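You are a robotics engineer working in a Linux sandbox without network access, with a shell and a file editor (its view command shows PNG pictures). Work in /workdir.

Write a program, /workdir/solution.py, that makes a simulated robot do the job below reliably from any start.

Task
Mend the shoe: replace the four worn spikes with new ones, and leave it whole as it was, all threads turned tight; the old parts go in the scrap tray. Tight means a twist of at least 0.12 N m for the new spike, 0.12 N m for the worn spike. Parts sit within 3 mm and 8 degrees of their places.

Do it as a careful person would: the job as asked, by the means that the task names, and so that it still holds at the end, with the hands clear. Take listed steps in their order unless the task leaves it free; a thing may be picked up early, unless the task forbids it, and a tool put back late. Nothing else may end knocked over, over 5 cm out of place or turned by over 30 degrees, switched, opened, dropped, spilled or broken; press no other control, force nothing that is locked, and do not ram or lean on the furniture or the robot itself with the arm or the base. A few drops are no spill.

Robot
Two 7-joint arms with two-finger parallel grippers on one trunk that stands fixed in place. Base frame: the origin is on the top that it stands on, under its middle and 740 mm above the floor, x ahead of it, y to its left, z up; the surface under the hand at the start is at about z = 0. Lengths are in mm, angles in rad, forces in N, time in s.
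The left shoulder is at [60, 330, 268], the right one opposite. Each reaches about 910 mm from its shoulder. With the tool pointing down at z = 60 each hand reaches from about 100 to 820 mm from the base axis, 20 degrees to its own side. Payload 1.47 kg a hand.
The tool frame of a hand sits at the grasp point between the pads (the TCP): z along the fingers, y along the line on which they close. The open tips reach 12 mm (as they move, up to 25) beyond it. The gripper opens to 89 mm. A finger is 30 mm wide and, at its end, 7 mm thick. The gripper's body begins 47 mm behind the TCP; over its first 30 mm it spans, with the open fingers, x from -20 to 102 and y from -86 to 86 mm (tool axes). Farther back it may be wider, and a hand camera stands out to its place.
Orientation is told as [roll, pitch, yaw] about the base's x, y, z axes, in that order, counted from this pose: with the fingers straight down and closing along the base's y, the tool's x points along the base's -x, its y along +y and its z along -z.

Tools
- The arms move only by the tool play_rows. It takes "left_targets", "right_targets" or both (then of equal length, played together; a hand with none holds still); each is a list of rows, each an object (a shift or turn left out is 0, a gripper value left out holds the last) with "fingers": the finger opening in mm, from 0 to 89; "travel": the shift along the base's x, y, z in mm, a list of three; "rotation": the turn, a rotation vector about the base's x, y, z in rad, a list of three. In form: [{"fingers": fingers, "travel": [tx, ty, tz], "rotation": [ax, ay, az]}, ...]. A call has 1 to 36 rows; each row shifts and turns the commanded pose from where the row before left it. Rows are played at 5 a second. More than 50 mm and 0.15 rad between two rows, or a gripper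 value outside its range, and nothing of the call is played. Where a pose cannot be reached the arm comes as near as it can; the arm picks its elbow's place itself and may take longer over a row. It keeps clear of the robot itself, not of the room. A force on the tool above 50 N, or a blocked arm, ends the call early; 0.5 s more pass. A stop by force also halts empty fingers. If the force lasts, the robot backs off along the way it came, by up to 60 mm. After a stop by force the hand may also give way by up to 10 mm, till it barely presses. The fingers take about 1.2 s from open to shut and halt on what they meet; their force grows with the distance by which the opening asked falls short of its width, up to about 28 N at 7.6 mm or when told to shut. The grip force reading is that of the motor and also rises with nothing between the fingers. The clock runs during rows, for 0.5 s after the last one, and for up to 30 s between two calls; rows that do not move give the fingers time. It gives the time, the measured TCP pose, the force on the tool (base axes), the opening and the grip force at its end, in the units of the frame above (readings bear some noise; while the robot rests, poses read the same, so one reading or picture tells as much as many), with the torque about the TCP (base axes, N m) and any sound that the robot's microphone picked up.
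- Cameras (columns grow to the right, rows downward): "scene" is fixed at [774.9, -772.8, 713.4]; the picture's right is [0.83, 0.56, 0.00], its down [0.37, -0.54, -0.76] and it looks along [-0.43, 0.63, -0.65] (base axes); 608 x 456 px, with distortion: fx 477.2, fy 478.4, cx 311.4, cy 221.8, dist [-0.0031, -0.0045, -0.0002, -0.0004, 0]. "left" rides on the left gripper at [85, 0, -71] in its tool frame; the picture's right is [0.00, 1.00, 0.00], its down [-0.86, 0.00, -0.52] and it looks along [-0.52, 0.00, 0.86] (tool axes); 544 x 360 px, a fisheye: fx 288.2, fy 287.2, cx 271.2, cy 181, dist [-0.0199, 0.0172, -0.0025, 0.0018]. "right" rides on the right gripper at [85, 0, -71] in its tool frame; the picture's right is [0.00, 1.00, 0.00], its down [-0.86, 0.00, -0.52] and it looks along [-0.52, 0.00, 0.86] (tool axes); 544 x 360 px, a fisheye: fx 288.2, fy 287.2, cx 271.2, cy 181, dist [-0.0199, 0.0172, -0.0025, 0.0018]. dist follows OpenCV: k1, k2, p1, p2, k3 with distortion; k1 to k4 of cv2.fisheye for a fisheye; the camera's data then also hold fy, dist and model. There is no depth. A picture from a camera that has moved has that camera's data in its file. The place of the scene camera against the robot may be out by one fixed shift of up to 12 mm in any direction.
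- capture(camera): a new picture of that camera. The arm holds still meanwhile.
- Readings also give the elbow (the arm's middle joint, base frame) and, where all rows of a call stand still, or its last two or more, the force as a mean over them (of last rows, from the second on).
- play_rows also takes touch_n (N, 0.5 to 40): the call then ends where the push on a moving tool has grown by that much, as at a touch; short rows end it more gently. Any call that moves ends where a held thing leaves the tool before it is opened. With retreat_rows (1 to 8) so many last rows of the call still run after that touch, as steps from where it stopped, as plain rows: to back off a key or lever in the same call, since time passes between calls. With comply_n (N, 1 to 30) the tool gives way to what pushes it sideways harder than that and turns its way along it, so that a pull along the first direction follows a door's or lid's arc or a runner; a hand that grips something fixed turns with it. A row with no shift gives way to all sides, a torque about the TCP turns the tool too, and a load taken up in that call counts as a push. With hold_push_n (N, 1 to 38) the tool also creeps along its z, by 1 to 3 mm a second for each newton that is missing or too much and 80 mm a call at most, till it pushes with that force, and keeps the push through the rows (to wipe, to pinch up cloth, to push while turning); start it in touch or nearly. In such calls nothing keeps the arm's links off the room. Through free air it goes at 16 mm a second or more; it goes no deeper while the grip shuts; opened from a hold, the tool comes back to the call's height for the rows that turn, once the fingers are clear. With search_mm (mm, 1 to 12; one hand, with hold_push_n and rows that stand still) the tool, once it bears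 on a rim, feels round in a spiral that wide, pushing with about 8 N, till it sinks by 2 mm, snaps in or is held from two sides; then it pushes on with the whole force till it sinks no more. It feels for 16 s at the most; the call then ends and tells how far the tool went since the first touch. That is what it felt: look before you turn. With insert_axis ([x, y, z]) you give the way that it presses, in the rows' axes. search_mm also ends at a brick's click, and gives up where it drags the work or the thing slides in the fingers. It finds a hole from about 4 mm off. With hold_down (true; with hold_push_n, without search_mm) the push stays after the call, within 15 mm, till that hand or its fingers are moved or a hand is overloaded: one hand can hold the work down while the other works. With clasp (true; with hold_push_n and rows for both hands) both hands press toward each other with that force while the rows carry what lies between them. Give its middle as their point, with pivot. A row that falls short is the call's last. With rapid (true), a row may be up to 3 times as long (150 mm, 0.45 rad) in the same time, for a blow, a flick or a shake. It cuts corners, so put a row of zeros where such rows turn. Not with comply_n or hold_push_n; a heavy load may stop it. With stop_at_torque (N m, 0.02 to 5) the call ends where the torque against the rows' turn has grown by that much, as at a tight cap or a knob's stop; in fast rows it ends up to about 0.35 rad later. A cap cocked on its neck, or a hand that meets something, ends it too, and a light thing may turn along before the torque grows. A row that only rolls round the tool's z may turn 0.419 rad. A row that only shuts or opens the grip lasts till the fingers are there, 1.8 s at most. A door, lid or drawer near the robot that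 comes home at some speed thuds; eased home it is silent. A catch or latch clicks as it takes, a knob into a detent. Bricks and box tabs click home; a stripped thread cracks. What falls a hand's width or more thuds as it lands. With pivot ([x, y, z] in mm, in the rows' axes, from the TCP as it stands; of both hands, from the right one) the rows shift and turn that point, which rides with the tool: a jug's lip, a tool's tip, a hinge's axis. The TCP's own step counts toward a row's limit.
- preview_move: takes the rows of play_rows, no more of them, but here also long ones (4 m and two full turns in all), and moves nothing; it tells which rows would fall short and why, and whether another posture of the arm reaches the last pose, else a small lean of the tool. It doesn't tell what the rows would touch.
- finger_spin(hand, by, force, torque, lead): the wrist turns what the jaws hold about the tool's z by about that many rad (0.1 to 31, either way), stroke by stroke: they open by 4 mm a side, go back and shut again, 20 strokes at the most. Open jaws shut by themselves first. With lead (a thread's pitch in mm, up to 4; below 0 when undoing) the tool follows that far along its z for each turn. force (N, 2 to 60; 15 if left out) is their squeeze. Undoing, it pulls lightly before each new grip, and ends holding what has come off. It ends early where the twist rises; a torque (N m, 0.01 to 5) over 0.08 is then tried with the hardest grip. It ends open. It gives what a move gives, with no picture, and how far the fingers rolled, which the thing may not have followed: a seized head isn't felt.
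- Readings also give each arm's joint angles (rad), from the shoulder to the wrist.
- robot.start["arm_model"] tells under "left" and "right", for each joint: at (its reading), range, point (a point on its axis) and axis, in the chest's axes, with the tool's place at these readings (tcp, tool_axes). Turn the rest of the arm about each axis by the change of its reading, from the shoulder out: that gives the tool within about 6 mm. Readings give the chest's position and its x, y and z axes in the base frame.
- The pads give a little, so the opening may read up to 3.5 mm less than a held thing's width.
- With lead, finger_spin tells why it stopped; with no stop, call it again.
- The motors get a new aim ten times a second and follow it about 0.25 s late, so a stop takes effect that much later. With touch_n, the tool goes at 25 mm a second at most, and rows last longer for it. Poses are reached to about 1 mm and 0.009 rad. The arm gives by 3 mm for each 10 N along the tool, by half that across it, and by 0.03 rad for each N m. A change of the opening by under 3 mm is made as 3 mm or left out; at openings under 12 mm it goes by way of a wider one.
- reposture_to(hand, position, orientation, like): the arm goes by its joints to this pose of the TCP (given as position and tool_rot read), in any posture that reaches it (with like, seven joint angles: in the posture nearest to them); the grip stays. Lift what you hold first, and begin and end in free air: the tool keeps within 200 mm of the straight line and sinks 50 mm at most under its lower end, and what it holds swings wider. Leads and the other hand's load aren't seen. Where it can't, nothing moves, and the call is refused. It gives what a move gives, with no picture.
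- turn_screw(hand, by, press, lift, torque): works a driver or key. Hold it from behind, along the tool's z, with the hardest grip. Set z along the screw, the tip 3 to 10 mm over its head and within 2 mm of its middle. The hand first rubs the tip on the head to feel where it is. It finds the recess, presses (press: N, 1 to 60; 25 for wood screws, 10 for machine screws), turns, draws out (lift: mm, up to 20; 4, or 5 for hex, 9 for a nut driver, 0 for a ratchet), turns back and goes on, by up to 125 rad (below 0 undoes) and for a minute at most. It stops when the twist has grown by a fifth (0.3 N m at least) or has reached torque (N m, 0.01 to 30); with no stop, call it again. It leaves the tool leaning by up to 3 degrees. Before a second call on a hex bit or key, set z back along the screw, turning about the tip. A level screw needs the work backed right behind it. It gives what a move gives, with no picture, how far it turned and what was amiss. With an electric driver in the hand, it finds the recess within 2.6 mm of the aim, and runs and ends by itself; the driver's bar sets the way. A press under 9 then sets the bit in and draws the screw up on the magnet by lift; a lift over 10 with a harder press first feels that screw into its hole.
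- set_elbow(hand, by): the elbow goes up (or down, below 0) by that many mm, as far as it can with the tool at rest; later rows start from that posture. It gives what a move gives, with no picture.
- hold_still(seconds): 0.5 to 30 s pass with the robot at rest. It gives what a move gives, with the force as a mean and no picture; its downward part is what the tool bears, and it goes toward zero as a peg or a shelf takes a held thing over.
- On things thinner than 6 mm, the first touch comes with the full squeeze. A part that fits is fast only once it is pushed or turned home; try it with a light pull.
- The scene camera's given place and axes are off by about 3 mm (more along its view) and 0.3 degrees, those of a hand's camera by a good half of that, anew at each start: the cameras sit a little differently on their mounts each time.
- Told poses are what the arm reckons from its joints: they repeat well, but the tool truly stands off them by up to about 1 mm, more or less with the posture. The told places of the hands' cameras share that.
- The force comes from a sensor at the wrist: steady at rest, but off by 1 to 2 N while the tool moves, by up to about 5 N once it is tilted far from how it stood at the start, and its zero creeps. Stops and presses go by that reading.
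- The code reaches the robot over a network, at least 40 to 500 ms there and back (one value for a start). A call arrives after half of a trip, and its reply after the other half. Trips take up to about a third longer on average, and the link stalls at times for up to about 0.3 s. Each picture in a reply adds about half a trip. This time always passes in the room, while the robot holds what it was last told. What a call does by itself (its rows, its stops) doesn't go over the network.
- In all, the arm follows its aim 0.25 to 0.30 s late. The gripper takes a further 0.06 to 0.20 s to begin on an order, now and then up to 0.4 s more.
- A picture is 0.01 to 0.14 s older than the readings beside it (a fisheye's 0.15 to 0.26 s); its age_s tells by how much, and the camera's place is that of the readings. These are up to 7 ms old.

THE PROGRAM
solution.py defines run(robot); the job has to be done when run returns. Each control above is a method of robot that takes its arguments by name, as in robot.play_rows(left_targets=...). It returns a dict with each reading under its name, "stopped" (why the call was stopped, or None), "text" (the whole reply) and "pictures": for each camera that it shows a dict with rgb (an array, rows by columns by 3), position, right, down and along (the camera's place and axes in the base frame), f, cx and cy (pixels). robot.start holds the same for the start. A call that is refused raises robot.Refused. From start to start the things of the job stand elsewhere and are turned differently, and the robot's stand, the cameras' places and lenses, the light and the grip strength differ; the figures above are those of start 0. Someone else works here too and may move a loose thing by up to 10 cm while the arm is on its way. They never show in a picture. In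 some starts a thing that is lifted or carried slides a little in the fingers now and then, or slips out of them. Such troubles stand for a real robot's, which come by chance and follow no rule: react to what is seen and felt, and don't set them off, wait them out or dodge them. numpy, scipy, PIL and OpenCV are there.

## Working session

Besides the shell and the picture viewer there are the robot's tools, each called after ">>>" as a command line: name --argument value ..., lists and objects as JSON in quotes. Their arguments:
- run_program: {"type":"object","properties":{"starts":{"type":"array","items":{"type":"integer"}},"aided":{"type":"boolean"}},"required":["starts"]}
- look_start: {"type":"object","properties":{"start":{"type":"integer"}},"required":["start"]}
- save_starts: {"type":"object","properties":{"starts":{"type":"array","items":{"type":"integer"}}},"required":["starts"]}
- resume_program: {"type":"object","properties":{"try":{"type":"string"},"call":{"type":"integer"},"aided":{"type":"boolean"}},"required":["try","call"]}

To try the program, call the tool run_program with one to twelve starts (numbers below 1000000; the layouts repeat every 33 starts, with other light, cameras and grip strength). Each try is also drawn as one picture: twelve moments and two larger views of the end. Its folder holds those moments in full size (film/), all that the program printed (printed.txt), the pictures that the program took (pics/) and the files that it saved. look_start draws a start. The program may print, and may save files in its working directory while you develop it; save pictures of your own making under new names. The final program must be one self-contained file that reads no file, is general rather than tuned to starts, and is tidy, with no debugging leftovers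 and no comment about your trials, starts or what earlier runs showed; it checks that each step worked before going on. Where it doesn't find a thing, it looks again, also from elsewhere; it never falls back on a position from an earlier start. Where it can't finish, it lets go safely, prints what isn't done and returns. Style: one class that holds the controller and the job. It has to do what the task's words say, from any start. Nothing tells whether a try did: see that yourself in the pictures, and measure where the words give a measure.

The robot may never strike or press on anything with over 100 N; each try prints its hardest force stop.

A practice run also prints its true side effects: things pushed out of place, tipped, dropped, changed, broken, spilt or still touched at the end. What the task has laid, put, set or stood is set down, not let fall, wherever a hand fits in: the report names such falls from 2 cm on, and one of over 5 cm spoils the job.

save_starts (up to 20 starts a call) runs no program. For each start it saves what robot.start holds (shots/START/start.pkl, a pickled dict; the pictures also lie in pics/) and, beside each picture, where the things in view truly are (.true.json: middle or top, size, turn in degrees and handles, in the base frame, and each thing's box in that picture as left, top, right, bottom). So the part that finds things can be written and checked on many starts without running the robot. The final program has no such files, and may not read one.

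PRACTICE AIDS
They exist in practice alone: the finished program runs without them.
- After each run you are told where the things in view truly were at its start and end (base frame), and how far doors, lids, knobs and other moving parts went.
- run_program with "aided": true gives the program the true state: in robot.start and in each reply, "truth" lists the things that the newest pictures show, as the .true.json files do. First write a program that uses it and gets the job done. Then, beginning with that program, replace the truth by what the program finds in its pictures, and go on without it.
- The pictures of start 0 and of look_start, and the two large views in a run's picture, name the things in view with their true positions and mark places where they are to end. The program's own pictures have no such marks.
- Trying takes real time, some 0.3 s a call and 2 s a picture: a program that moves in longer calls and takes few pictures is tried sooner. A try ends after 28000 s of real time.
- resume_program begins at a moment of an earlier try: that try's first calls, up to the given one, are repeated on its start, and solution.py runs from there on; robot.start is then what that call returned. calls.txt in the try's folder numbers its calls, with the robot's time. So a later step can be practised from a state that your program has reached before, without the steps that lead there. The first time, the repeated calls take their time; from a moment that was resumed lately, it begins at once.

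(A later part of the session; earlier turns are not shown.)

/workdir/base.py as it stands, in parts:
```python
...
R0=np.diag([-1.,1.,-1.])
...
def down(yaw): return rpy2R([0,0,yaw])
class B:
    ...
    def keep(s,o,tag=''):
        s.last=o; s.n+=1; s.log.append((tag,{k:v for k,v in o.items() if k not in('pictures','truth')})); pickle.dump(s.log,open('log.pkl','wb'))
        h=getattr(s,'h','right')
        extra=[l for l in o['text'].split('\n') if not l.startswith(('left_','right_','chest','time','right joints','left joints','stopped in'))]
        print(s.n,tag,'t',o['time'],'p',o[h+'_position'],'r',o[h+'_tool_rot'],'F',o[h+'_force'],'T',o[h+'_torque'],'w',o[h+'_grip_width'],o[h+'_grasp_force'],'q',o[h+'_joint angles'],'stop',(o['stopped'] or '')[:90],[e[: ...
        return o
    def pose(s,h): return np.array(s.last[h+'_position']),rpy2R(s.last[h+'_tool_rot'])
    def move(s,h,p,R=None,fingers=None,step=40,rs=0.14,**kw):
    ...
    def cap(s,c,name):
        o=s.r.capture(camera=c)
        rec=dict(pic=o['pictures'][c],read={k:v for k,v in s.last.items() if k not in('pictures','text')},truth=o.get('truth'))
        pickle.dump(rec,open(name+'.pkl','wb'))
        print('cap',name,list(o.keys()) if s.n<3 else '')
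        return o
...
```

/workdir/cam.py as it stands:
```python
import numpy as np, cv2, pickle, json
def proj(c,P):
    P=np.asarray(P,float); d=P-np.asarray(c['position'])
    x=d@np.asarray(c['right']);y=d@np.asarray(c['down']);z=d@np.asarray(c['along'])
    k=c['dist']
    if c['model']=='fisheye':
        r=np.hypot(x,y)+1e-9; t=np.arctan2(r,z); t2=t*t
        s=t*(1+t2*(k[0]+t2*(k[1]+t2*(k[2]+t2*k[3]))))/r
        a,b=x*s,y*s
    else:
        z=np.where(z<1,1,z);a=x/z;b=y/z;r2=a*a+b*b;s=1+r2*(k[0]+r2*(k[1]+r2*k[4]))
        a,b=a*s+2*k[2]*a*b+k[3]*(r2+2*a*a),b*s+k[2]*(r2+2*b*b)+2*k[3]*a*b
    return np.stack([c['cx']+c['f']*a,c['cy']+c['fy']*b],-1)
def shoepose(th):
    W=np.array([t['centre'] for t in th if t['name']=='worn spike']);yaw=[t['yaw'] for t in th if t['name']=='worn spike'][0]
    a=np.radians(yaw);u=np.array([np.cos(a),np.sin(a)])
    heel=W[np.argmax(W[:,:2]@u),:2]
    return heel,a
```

View /workdir/v/a.png

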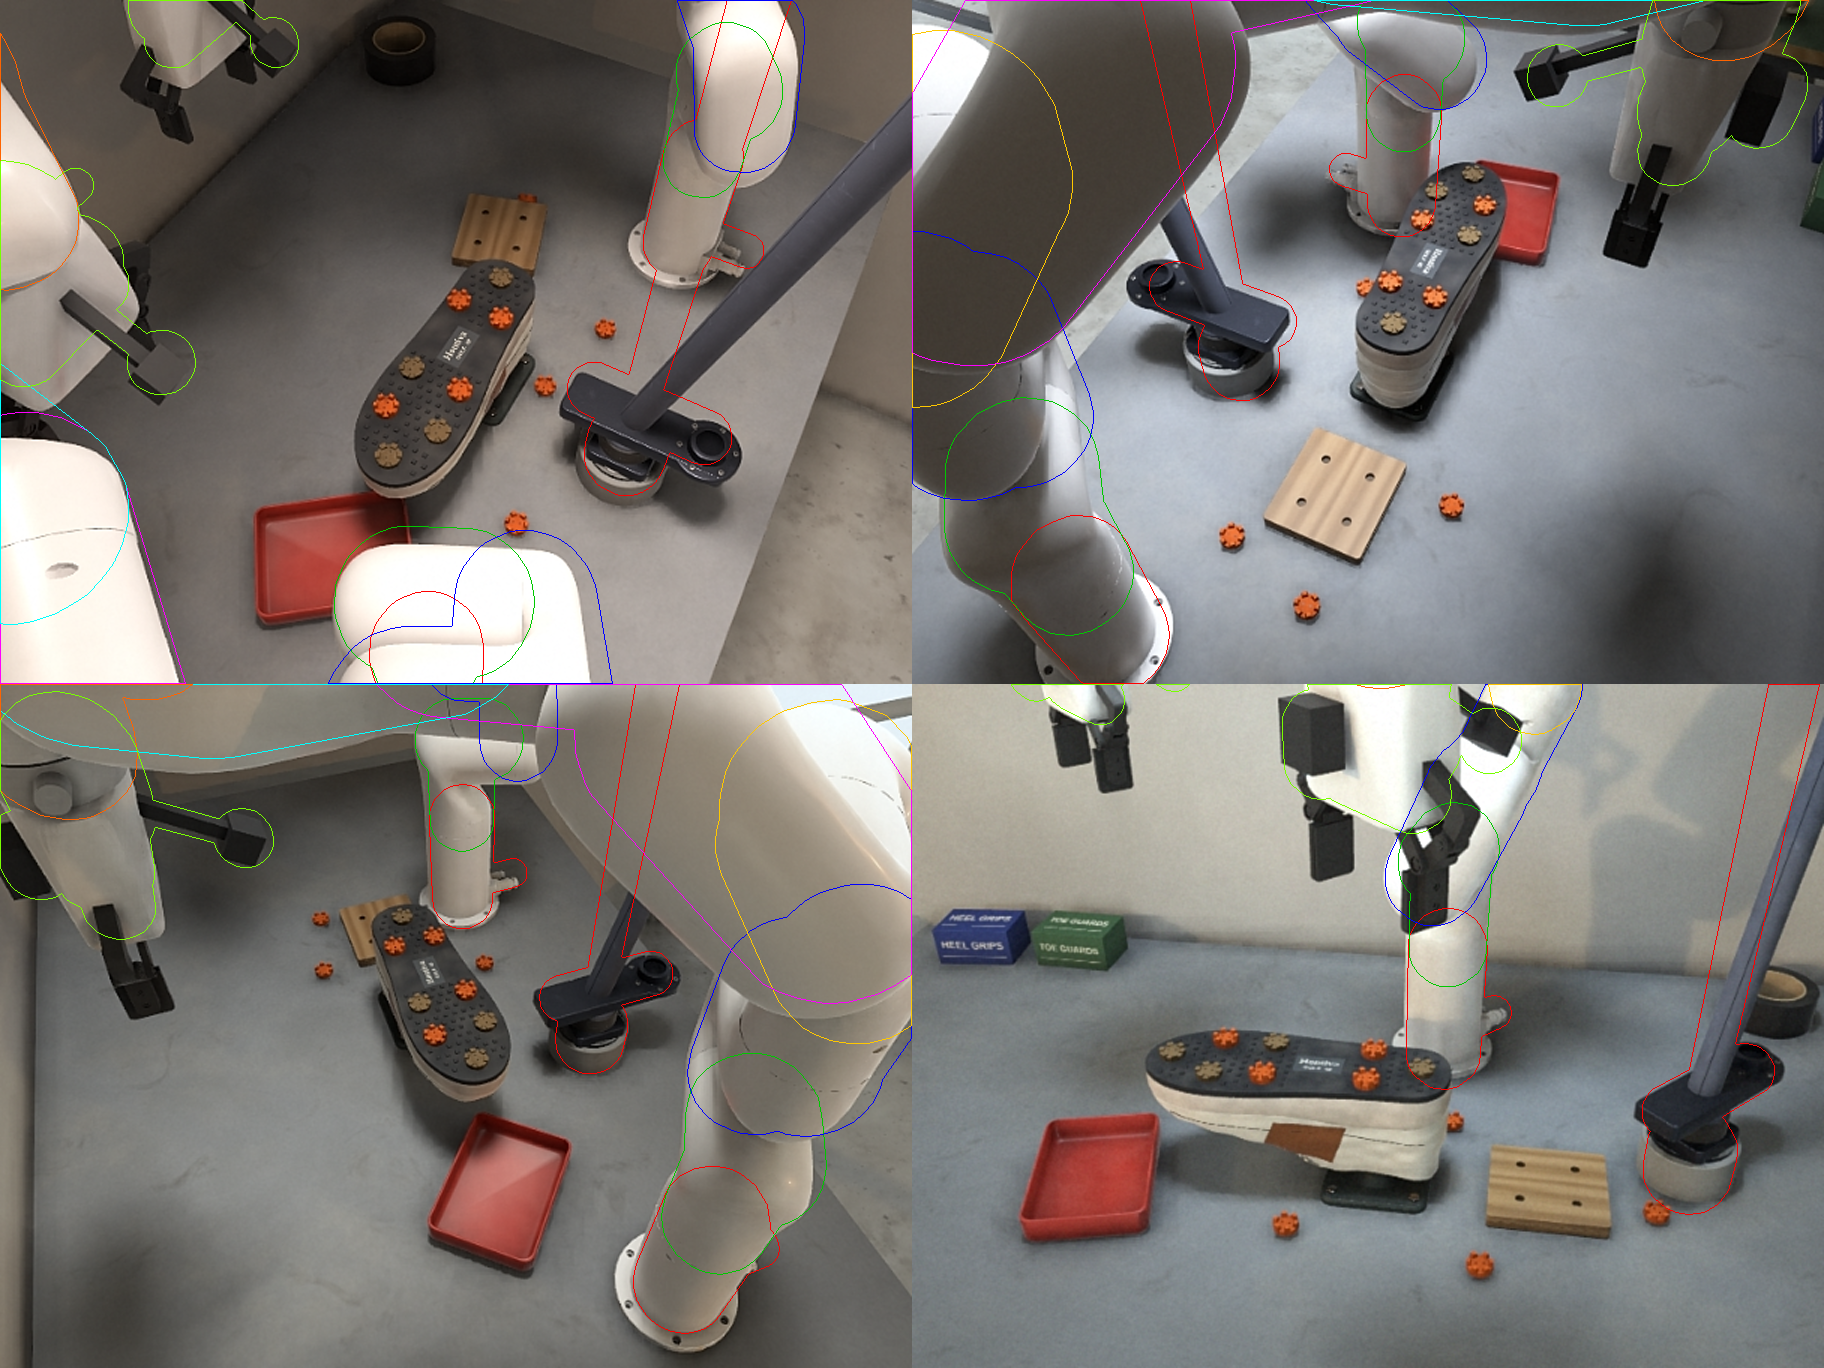

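```bash
cd /workdir; cat >> cam.py <<'E'
def ray(c,uv):
    uv=np.asarray(uv,float).reshape(-1,1,2);K=np.array([[c['f'],0,c['cx']],[0,c['fy'],c['cy']],[0,0,1]])
    n=(cv2.fisheye.undistortPoints(uv,K,np.array(c['dist'])) if c['model']=='fisheye' else cv2.undistortPoints(uv,K,np.array(c['dist']))).reshape(-1,2)
    d=n[:,:1]*c['right']+n[:,1:]*c['down']+c['along'];return d/np.linalg.norm(d,axis=1)[:,None]
def rect(c,o,u,v,ur,vr,res,grid=20):
    g=np.stack(np.meshgrid(np.arange(ur[0],ur[1],res),np.arange(vr[1],vr[0],-res)),-1)
    uv=proj(c,np.array(o)+g[...,:1]*u+g[...,1:]*v).astype(np.float32)
    im=cv2.remap(c['rgb'][...,::-1].copy(),uv[...,0],uv[...,1],cv2.INTER_CUBIC)
    if grid:
        for x in range(int(np.ceil(ur[0]/grid))*grid,int(ur[1]),grid):
            for y in range(int(np.ceil(vr[0]/grid))*grid,int(vr[1]),grid):
                cv2.circle(im,(int(round((x-ur[0])/res)),int(round((vr[1]-y)/res))),3 if x%(5*grid)==0 and y%(5*grid)==0 else 1,(0,255,0),-1)
    return im
E
python3 - <<'E'
import sys;sys.path.insert(0,'/workdir')
from cam import *
sc=lambda s:pickle.load(open(f'shots/{s}/start.pkl','rb'))['pictures']['scene']
obs={22:[(640,405),(912,125)],30:[(801,401),(903,96)],25:[(300,300),(268,210)],26:[(600,300),(636,225)]}
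N=[];D=[]
for s,p in obs.items():
    c=sc(s);r=ray(c,np.array(p)/1.5);n=np.cross(*r);n/=np.linalg.norm(n);N.append(n);D.append(n@c['position'])
N=np.array(N);D=np.array(D)
for z in(100,300,500): print(z,np.linalg.lstsq(N[:,:2],D-N[:,2]*z,rcond=None)[:2])
u=np.array([1,-1,0])/2**.5;v=np.array([1,1,0])/2**.5;z=np.array([0,0,1.]);O=np.array([470.3,-338.9,0])
L=lambda n:pickle.load(open(n,'rb'))['pic']
a=rect(L('runs/007_start0/s1.pkl'),O+138*z,u,v,(-300,60),(-80,80),.4)
b=rect(L('runs/007_start0/s3.pkl'),O+30*v,u,z,(-300,60),(0,160),.4)
c=rect(L('runs/007_start0/s3.pkl'),O+10*z,u,v,(-140,220),(-80,80),.4)
d=rect(L('runs/006_start0/c8.pkl'),O+10*z,u,v,(-140,220),(-80,80),.4)
e=rect(sc(29),O-30*v,u,z,(-300,60),(0,160),.4)
f=rect(L('runs/006_start0/c2.pkl'),O+30*z-391*u,u,v,(-180,180),(-80,80),.4)
g=rect(sc(22),[0,0,100],np.array([1.,0,0]),np.array([0,1.,0]),(-180,180),(-80,80),.4)
h=rect(sc(25),[0,0,100],np.array([1.,0,0]),np.array([0,1.,0]),(-180,180),(-80,80),.4)
cv2.imwrite('v/a.png',np.vstack([np.hstack(x) for x in((a,f),(b,e),(c,d),(g,h))]))
E
```

```text
100 (array([-7.6029305 , -6.47308817]), array([144.81351174]))
300 (array([-48.96517474,   1.67208133]), array([14.42001764]))
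500 (array([-90.32741897,   9.81725083]), array([364.75925389]))
```

View /workdir/v/a.png

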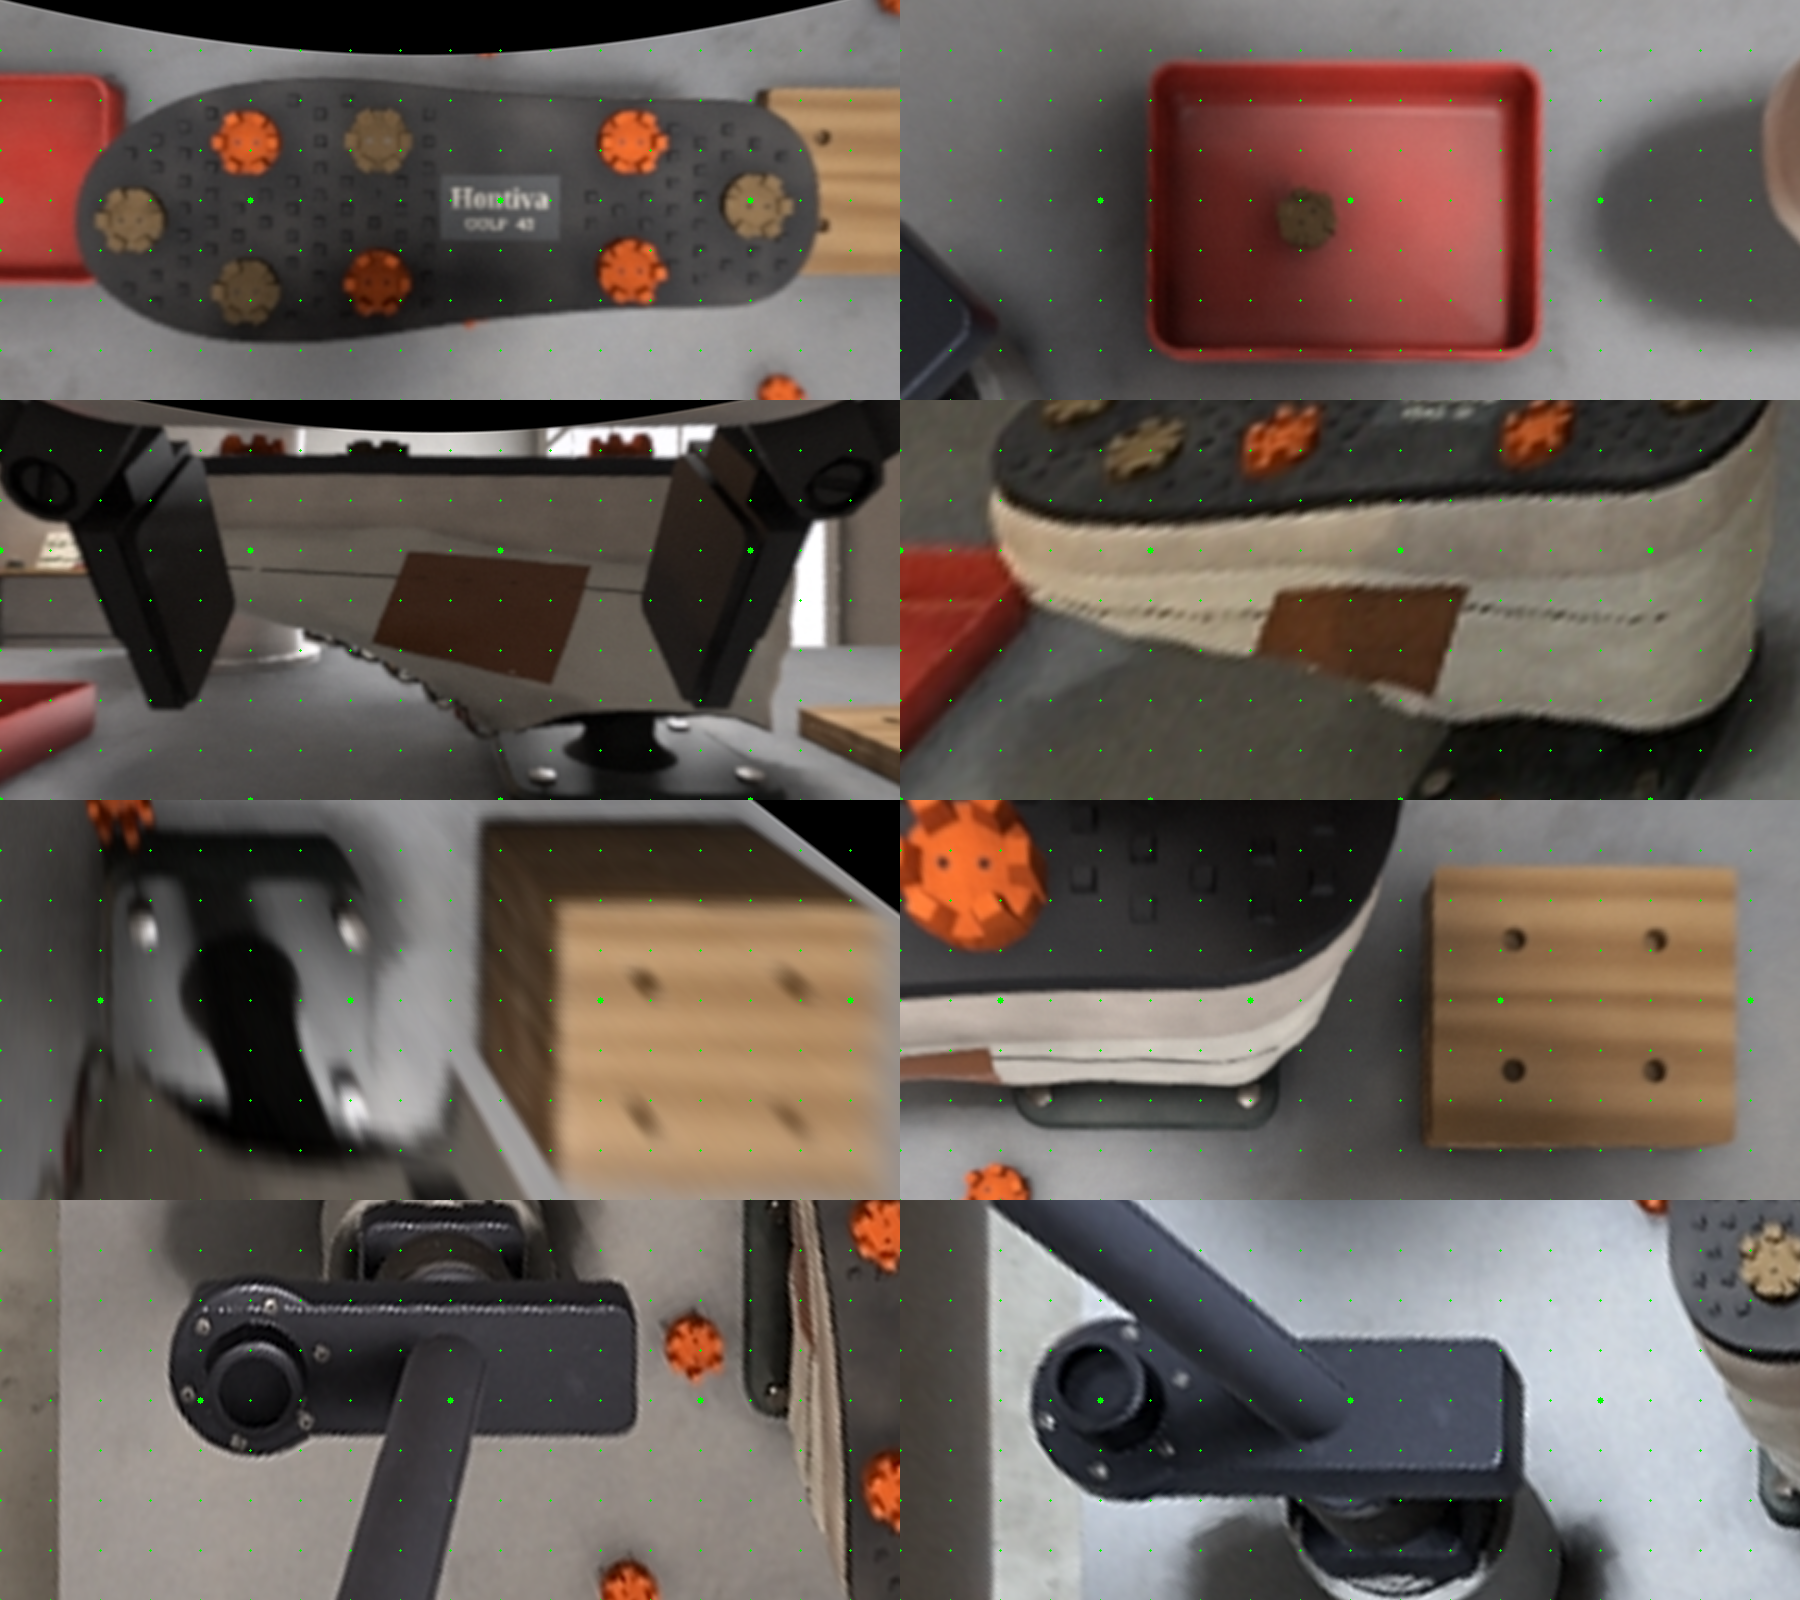

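```bash
cd /workdir; python3 - <<'E'
import sys;sys.path.insert(0,'/workdir')
from cam import *
u=np.array([1,-1,0])/2**.5;v=np.array([1,1,0])/2**.5;z=np.array([0,0,1.]);O=np.array([470.3,-338.9,0])
L=lambda n:pickle.load(open(n,'rb'))['pic']
def face(c,P,res=.08,R=18):
    d=np.array(P)-c['position'];d/=np.linalg.norm(d);a=np.cross(d,z);a/=np.linalg.norm(a);b=np.cross(a,d)
    im=rect(c,P,a,b,(-R,R),(-R,R),res,0);im=np.clip(im*(230./np.percentile(im[...,2],99)),0,255).astype(np.uint8)
    cv2.putText(im,'%.0f deg'%np.degrees(np.arccos(-d[2])),(5,20),0,.6,(0,255,0))
    for x in range(-15,16,5):
        for y in range(-15,16,5): cv2.circle(im,(int((x+R)/res),int((y+R)/res)),1,(0,255,0),-1)
    return im
S=lambda x,y,h=141:O+x*u+y*v+h*z
o=[face(L('runs/005_start0/b1.pkl'),S(-50,-26)),face(L('runs/005_start0/b31.pkl'),S(-50,25)),face(L('runs/006_start0/c8.pkl'),S(-50,-26)),face(L('runs/007_start0/s3.pkl'),S(-50,25)),
face(L('runs/007_start0/s3.pkl'),[462,-214,7]),face(L('runs/004_start0/a8.pkl'),[435,-494,7]),face(L('runs/004_start0/a7.pkl'),[435,-494,7]),face(L('runs/006_start0/c7.pkl'),[452.2,-415,169]),
face(L('runs/005_start0/b4.pkl'),S(0,0,138)),face(L('runs/004_start0/a2.pkl'),S(0,0)),face(L('runs/007_start0/s3.pkl'),S(-150,25)),face(L('runs/006_start0/c1.pkl'),[181,-52,10])]
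cv2.imwrite('v/a.png',np.vstack([np.hstack(o[i:i+4]) for i in range(0,12,4)]))
E
```

```text
(no output)
```

View /workdir/v/a.png

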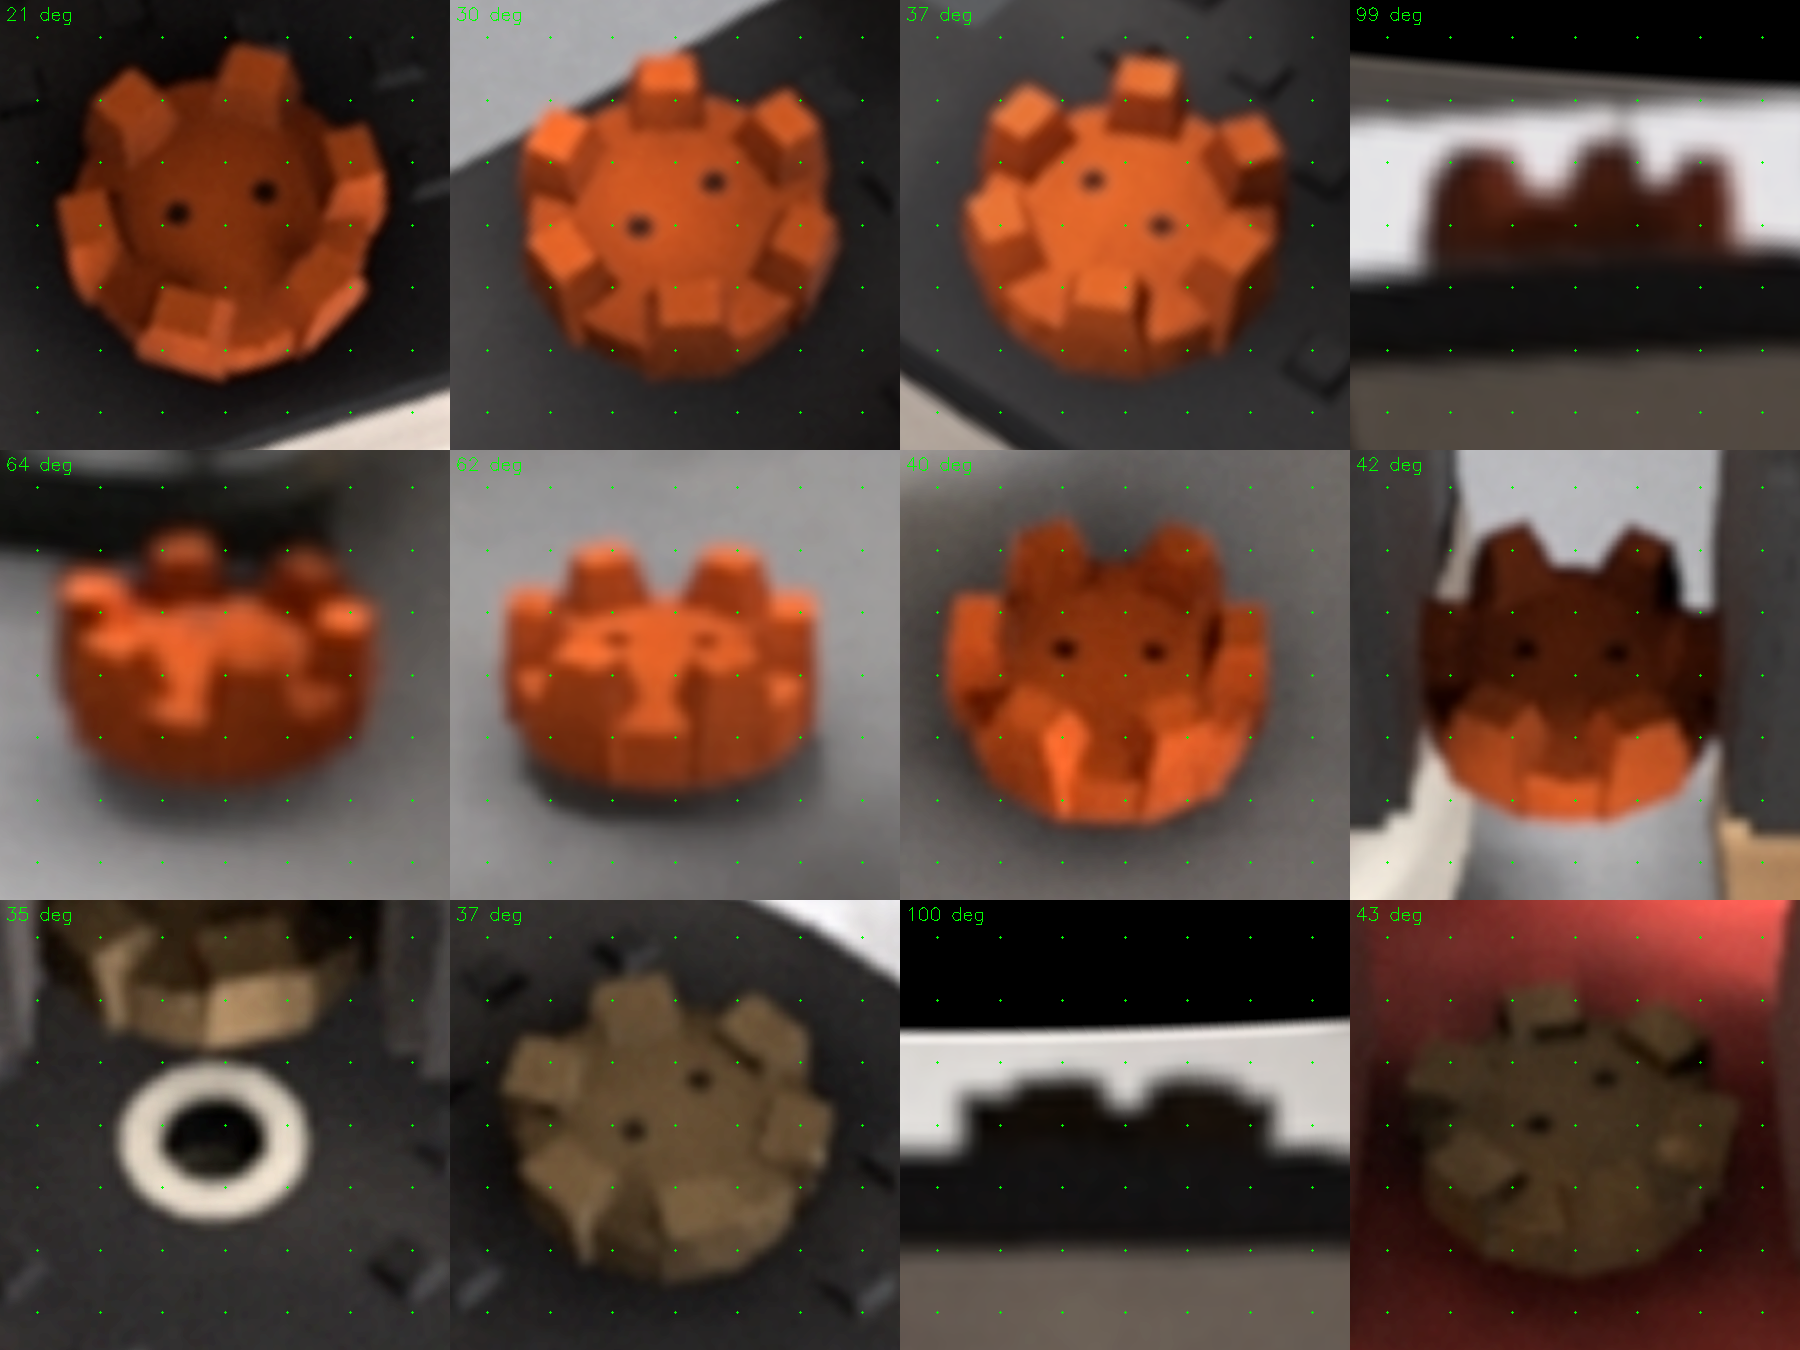

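```bash
cd /workdir; sed -n '26,32p' runs/006_start0/calls.txt; cat > e6.py <<'E'
def tr(o,p):
    for t in o.get('truth') or []:
        if 'centre' in t and np.linalg.norm(np.array(t['centre'][:2])-p[:2])<25: print('    truth',t['name'],t['centre'],t['yaw'],t['tilt'],t['foot_top_z'])
def run(robot):
    b=B(robot); h='right'
    W=np.array([470.3,-338.9,140.])
    b.move(h,[470.3,-338.9,190],down(0.74),step=10)
    b.move(h,[470.3,-338.9,190],down(-1.5))
    def turn(a,n,**kw):
        return b.keep(robot.play_rows(right_targets=[{'rotation':[0,0,a/n]}]*n,**kw),'turn %s %s'%(a,kw))
    for dx,dy,tilt in [(4,0,0),(3,0,0),(2,0,0),(0,2,0),(1,0,0),(0,0,0.1),(0,0,0.2)]:
        print('=====',dx,dy,tilt)
        R=Rot.from_euler('z',-1.5).as_matrix()@Rot.from_euler('y',tilt).as_matrix()@R0
        p=W+[dx,dy,0]; p[2]=139; p=p-R[:,2]*30
        b.move(h,p+[0,0,8],R); b.move(h,p+[0,0,4],R)
        b.move(h,p-[0,0,5],R,touch_n=3,step=1)
        z0=b.pose(h)[0]
        o=turn(-2.1,15,hold_push_n=5,pivot=(R[:,2]*30).tolist()); tr(b.cap(h,'x'),W)
        q=b.pose(h)[0]
        o=b.move(h,q+[0,0,5],touch_n=4,step=1)
        if o['stopped']:
            print('CAUGHT')
            b.keep(robot.play_rows(right_targets=[{'rotation':[0,0,0.14],'travel':[0,0,0.14*3/6.283]}]*20,pivot=(b.pose(h)[1][:,2]*30).tolist()),'undo')
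            o=b.move(h,b.pose(h)[0]+[0,0,5],touch_n=4,step=1)
            if o['stopped']: print('still');break
        b.move(h,b.pose(h)[0]+[0,0,5]);tr(b.cap(h,'x'),W)
E
cat base.py e6.py > solution.py
```

```text
26 68.4 s capture
27 71.8 s play_rows
28 73.7 s play_rows
29 73.8 s capture
30 75.6 s play_rows
31 75.9 s capture
32 77.9 s play_rows
```

>>> resume_program --try "006_start0" --call 29 --aided true

```text
start 0: the program ran to its end; ended at 182 s after 58 calls; force stops 3, the hardest at 61 N; side effects: none; picture: runs/009_start0/film.png
truly, at the start (base frame, mm): new spike middle [659.0, -372.0, 7.0], turned 9.0 degrees; new spike middle [342.0, -323.0, 7.0], turned -84.0 degrees; new spike middle [344.0, -179.0, 141.0], turned -45.0 degrees; new spike middle [342.0, -255.0, 141.0], turned -45.0 degrees; new spike middle [435.0, -494.0, 7.0], turned -92.0 degrees; new spike middle [416.0, -322.0, 141.0], turned -45.0 degrees; new spike middle [452.0, -286.0, 141.0], turned -45.0 degrees; new spike middle [462.0, -214.0, 7.0], turned -110.0 degrees; worn spike middle [290.0, -168.0, 140.0], turned -45.0 degrees; worn spike middle [303.0, -221.0, 140.0], turned -45.0 degrees; worn spike middle [382.0, -215.0, 140.0], turned -45.0 degrees; worn spike middle [470.0, -339.0, 140.0], turned -45.0 degrees; scrap top [191.0, -64.0, 4.0], turned -45.0 degrees; spike block middle [562.0, -435.0, 8.0], turned -45.0 degrees; scrap tray middle [191.0, -64.0, 15.0], turned -45.0 degrees
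truly, at the end (base frame, mm): new spike middle [659.0, -372.0, 7.0], turned 9.0 degrees; new spike middle [342.0, -323.0, 7.0], turned -84.0 degrees; new spike middle [344.0, -179.0, 141.0], turned -45.0 degrees; new spike middle [342.0, -255.0, 141.0], turned -45.0 degrees; new spike middle [435.0, -494.0, 7.0], turned -92.0 degrees; new spike middle [416.0, -322.0, 141.0], turned -45.0 degrees; new spike middle [452.0, -286.0, 141.0], turned -45.0 degrees; new spike middle [462.0, -214.0, 7.0], turned -110.0 degrees; worn spike middle [290.0, -168.0, 140.0], turned -45.0 degrees; worn spike middle [303.0, -221.0, 140.0], turned -45.0 degrees; worn spike middle [382.0, -215.0, 140.0], turned -45.0 degrees; scrap top [191.0, -63.0, 4.0], turned -45.0 degrees; spike block middle [562.0, -435.0, 8.0], turned -45.0 degrees; scrap tray middle [191.0, -63.0, 15.0], turned -45.0 degrees
  ['stops so far: 3, the hardest at 61 N']
36 turn -2.1 {'hold_push_n': 5, 'pivot': [-0.2118580957956751, 2.9874999780229445, -29.850124958340775]} t 163.6 p [469.1, -337.8, 163.8] r [0.002, 0.099, 2.688] F [0.8, -3.5, 6.2] T [-0.02, 0.03, 0.07] w 31.4 0.9 q [0.688, -0.225, -0.677, 2.447, -0.26, 0.799, 0.648] stop  ['stops so far: 3, the hardest at 61 N']
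cap x 
37 move [ 469.1 -337.8  168.8] t 165.8 p [467.6, -336.7, 165.6] r [0.0, 0.096, 2.69] F [-0.1, 0.1, -0.4] T [-0.01, -0.01, -0.01] w 30.7 0.0 q [0.686, -0.232, -0.672, 2.445, -0.262, 0.81, 0.648] stop  ['stops so far: 3, the hardest at 61 N']
38 move [ 467.6 -336.7  170.6] t 166.7 p [467.5, -336.9, 170.7] r [0.0, 0.096, 2.69] F [-0.5, 0.1, 0.0] T [-0.01, -0.06, -0.01] w 30.7 0.0 q [0.684, -0.243, -0.667, 2.438, -0.265, 0.827, 0.651] stop  ['stops so far: 3, the hardest at 61 N']
cap x 
===== 0 0 0.2
39 move [ 470.7 -344.8  176.4] t 170.7 p [470.7, -344.7, 176.4] r [0.0, 0.197, -1.497] F [-0.1, -0.1, 0.2] T [-0.01, -0.01, -0.01] w 30.7 0.0 q [1.239, -0.421, -1.288, 2.311, -0.25, 0.99, -1.522] stop  ['stops so far: 3, the hardest at 61 N']
40 move [ 470.7 -344.8  172.4] t 171.7 p [470.6, -344.8, 173.2] r [0.0, 0.196, -1.501] F [0.0, 0.0, -0.2] T [0.0, 0.0, -0.01] w 30.7 0.0 q [1.246, -0.415, -1.299, 2.314, -0.246, 0.979, -1.524] stop  ['stops so far: 3, the hardest at 61 N']
41 move [ 470.7 -344.8  163.4] t 174.5 p [471.1, -345.0, 165.1] r [-0.004, 0.202, -1.502] F [-1.0, 0.0, 0.6] T [-0.02, -0.04, -0.01] w 30.7 0.0 q [1.276, -0.405, -1.339, 2.321, -0.234, 0.958, -1.538] stop stopped in row 10 (right hand): the force on the tool changed by as much as was asked; the ['stops so far: 3, the hardest at 61 N']
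42 turn -2.1 {'hold_push_n': 5, 'pivot': [-0.4215993755291355, 5.945149843801682, -29.40199733523725]} t 178.3 p [466.3, -335.6, 164.9] r [-0.002, 0.211, 2.684] F [1.9, -0.6, 4.7] T [-0.11, 0.03, 0.05] w 31.4 0.1 q [0.49, -0.272, -0.469, 2.543, -0.349, 0.682, 0.737] stop  ['stops so far: 3, the hardest at 61 N']
cap x 
43 move [ 466.3 -335.6  169.9] t 180.2 p [465.1, -335.0, 166.5] r [-0.003, 0.204, 2.682] F [-0.5, -0.2, -0.2] T [0.02, -0.07, 0.0] w 30.7 0.0 q [0.492, -0.278, -0.469, 2.538, -0.34, 0.696, 0.731] stop  ['stops so far: 3, the hardest at 61 N']
44 move [ 465.1 -335.   171.5] t 181.2 p [465.3, -335.2, 172.0] r [-0.005, 0.204, 2.682] F [-0.5, -0.4, -0.4] T [0.05, -0.07, 0.01] w 30.7 0.0 q [0.49, -0.29, -0.464, 2.531, -0.34, 0.714, 0.73] stop  ['stops so far: 3, the hardest at 61 N']
cap x
```

```bash
cd /workdir; sed -n '36,41p' runs/006_start0/calls.txt
```

```text
36 82.1 s play_rows
37 82.3 s capture
38 88.5 s play_rows
39 88.7 s capture
40 90.9 s play_rows
41 91.1 s capture
```

>>> resume_program --try "006_start0" --call 39 --aided true

```text
start 0: the program ran to its end; ended at 209 s after 66 calls; force stops 0; side effects: sp new4 is still touched; picture: runs/010_start0/film.png
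truly, at the start (base frame, mm): new spike middle [659.0, -372.0, 7.0], turned 9.0 degrees; new spike middle [342.0, -323.0, 7.0], turned -84.0 degrees; new spike middle [344.0, -179.0, 141.0], turned -45.0 degrees; new spike middle [342.0, -255.0, 141.0], turned -45.0 degrees; new spike middle [435.0, -494.0, 7.0], turned -92.0 degrees; new spike middle [416.0, -322.0, 141.0], turned -45.0 degrees; new spike middle [452.0, -286.0, 141.0], turned -45.0 degrees; new spike middle [462.0, -214.0, 7.0], turned -110.0 degrees; worn spike middle [290.0, -168.0, 140.0], turned -45.0 degrees; worn spike middle [303.0, -221.0, 140.0], turned -45.0 degrees; worn spike middle [382.0, -215.0, 140.0], turned -45.0 degrees; worn spike middle [470.0, -339.0, 140.0], turned -45.0 degrees; scrap top [191.0, -64.0, 4.0], turned -45.0 degrees; spike block middle [562.0, -435.0, 8.0], turned -45.0 degrees; scrap tray middle [191.0, -64.0, 15.0], turned -45.0 degrees
truly, at the end (base frame, mm): new spike middle [659.0, -372.0, 7.0], turned 9.0 degrees; new spike middle [342.0, -323.0, 7.0], turned -84.0 degrees; new spike middle [344.0, -179.0, 141.0], turned -45.0 degrees; new spike middle [342.0, -255.0, 141.0], turned -45.0 degrees; new spike middle [472.0, -339.0, 154.0], turned -151.0 degrees; new spike middle [416.0, -322.0, 141.0], turned -45.0 degrees; new spike middle [452.0, -286.0, 141.0], turned -45.0 degrees; new spike middle [462.0, -214.0, 7.0], turned -110.0 degrees; worn spike middle [290.0, -168.0, 140.0], turned -45.0 degrees; worn spike middle [303.0, -221.0, 140.0], turned -45.0 degrees; worn spike middle [382.0, -215.0, 140.0], turned -45.0 degrees; worn spike middle [181.0, -52.0, 10.0], turned -180.0 degrees; scrap top [191.0, -63.0, 4.0], turned -45.0 degrees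; spike block middle [562.0, -435.0, 8.0], turned -45.0 degrees; scrap tray middle [191.0, -63.0, 15.0], turned -45.0 degrees
p [472.9, -340.3, 171.9] r [0.0, 0.096, -0.801] F [-0.2, 0.0, -0.5] T [0.0, -0.03, 0.0] w 24.4 27.8 q [1.662, -1.189, -1.311, 2.182, -1.016, 1.553, -1.595] stop  []
44 move [ 472.9 -340.3  176.9] t 189.8 p [472.8, -340.2, 177.3] r [0.002, 0.096, -0.801] F [-0.3, -0.2, -0.4] T [0.02, -0.03, -0.02] w 24.4 28.0 q [1.662, -1.183, -1.3, 2.175, -1.005, 1.562, -1.597] stop  []
cap x 
    truth new spike [471.0, -338.0, 155.0] -153.0 1 [147.0, 162.0]
===== 0 0 0.2
45 move [ 470.7 -344.8  176.4] t 191.9 p [471.0, -345.2, 176.3] r [0.004, 0.206, -1.497] F [-0.3, 0.0, -0.3] T [-0.01, -0.05, -0.01] w 24.4 27.7 q [1.525, -1.168, -1.316, 2.239, -0.93, 1.395, -1.004] stop  []
46 move [ 470.7 -344.8  172.4] t 193.1 p [469.9, -345.0, 172.4] r [-0.004, 0.201, -1.498] F [-0.5, -0.3, -0.2] T [0.04, -0.07, -0.02] w 24.4 28.1 q [1.529, -1.164, -1.325, 2.241, -0.932, 1.393, -1.004] stop  []
47 move [ 470.7 -344.8  163.4] t 195.4 p [470.1, -343.9, 166.0] r [-0.002, 0.19, -1.503] F [-1.5, 2.1, 0.5] T [-0.1, 0.01, 0.02] w 24.1 27.4 q [1.531, -1.159, -1.339, 2.255, -0.948, 1.375, -0.99] stop stopped in row 8 (right hand): the force on the tool changed by as much as was asked; the  []
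48 turn -2.1 {'hold_push_n': 5, 'pivot': [-0.4215993755291355, 5.945149843801682, -29.40199733523725]} t 199.1 p [465.8, -337.1, 165.1] r [0.004, 0.192, 2.688] F [-2.3, -4.2, 4.3] T [0.08, 0.14, 0.27] w 24.1 27.5 q [1.175, -0.527, -1.105, 2.485, -0.766, 0.887, 1.037] stop  []
cap x 
    truth new spike [470.0, -339.0, 143.0] 49.0 0 [136.0, 150.0]
49 move [ 465.8 -337.1  170.1] t 200.9 p [465.8, -337.1, 165.1] r [0.003, 0.192, 2.683] F [2.0, -2.4, -1.0] T [0.03, 0.04, 0.07] w 24.1 28.1 q [1.171, -0.524, -1.103, 2.485, -0.763, 0.885, 1.038] stop stopped in row 4 (right hand): the force on the tool changed by as much as was asked; the  []
CAUGHT
50 undo t 205.6 p [473.6, -342.6, 167.0] r [0.0, 0.204, -0.803] F [-3.5, 1.0, 0.1] T [0.06, 0.03, -0.01] w 24.1 28.1 q [1.674, -1.169, -1.368, 2.121, -0.922, 1.543, -1.662] stop  []
51 move [ 473.6 -342.6  172. ] t 207.4 p [474.9, -342.7, 171.8] r [0.002, 0.199, -0.799] F [-0.3, -0.3, -0.3] T [0.03, -0.04, -0.02] w 24.1 27.6 q [1.676, -1.162, -1.36, 2.112, -0.916, 1.55, -1.667] stop  []
52 move [ 474.9 -342.7  176.8] t 208.3 p [475.2, -342.6, 177.0] r [0.002, 0.201, -0.799] F [0.0, -0.5, -0.4] T [0.06, -0.01, -0.01] w 24.1 27.6 q [1.676, -1.157, -1.349, 2.105, -0.906, 1.557, -1.669] stop  []
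cap x 
    truth new spike [472.0, -339.0, 154.0] -151.0 0 [147.0, 162.0]
```

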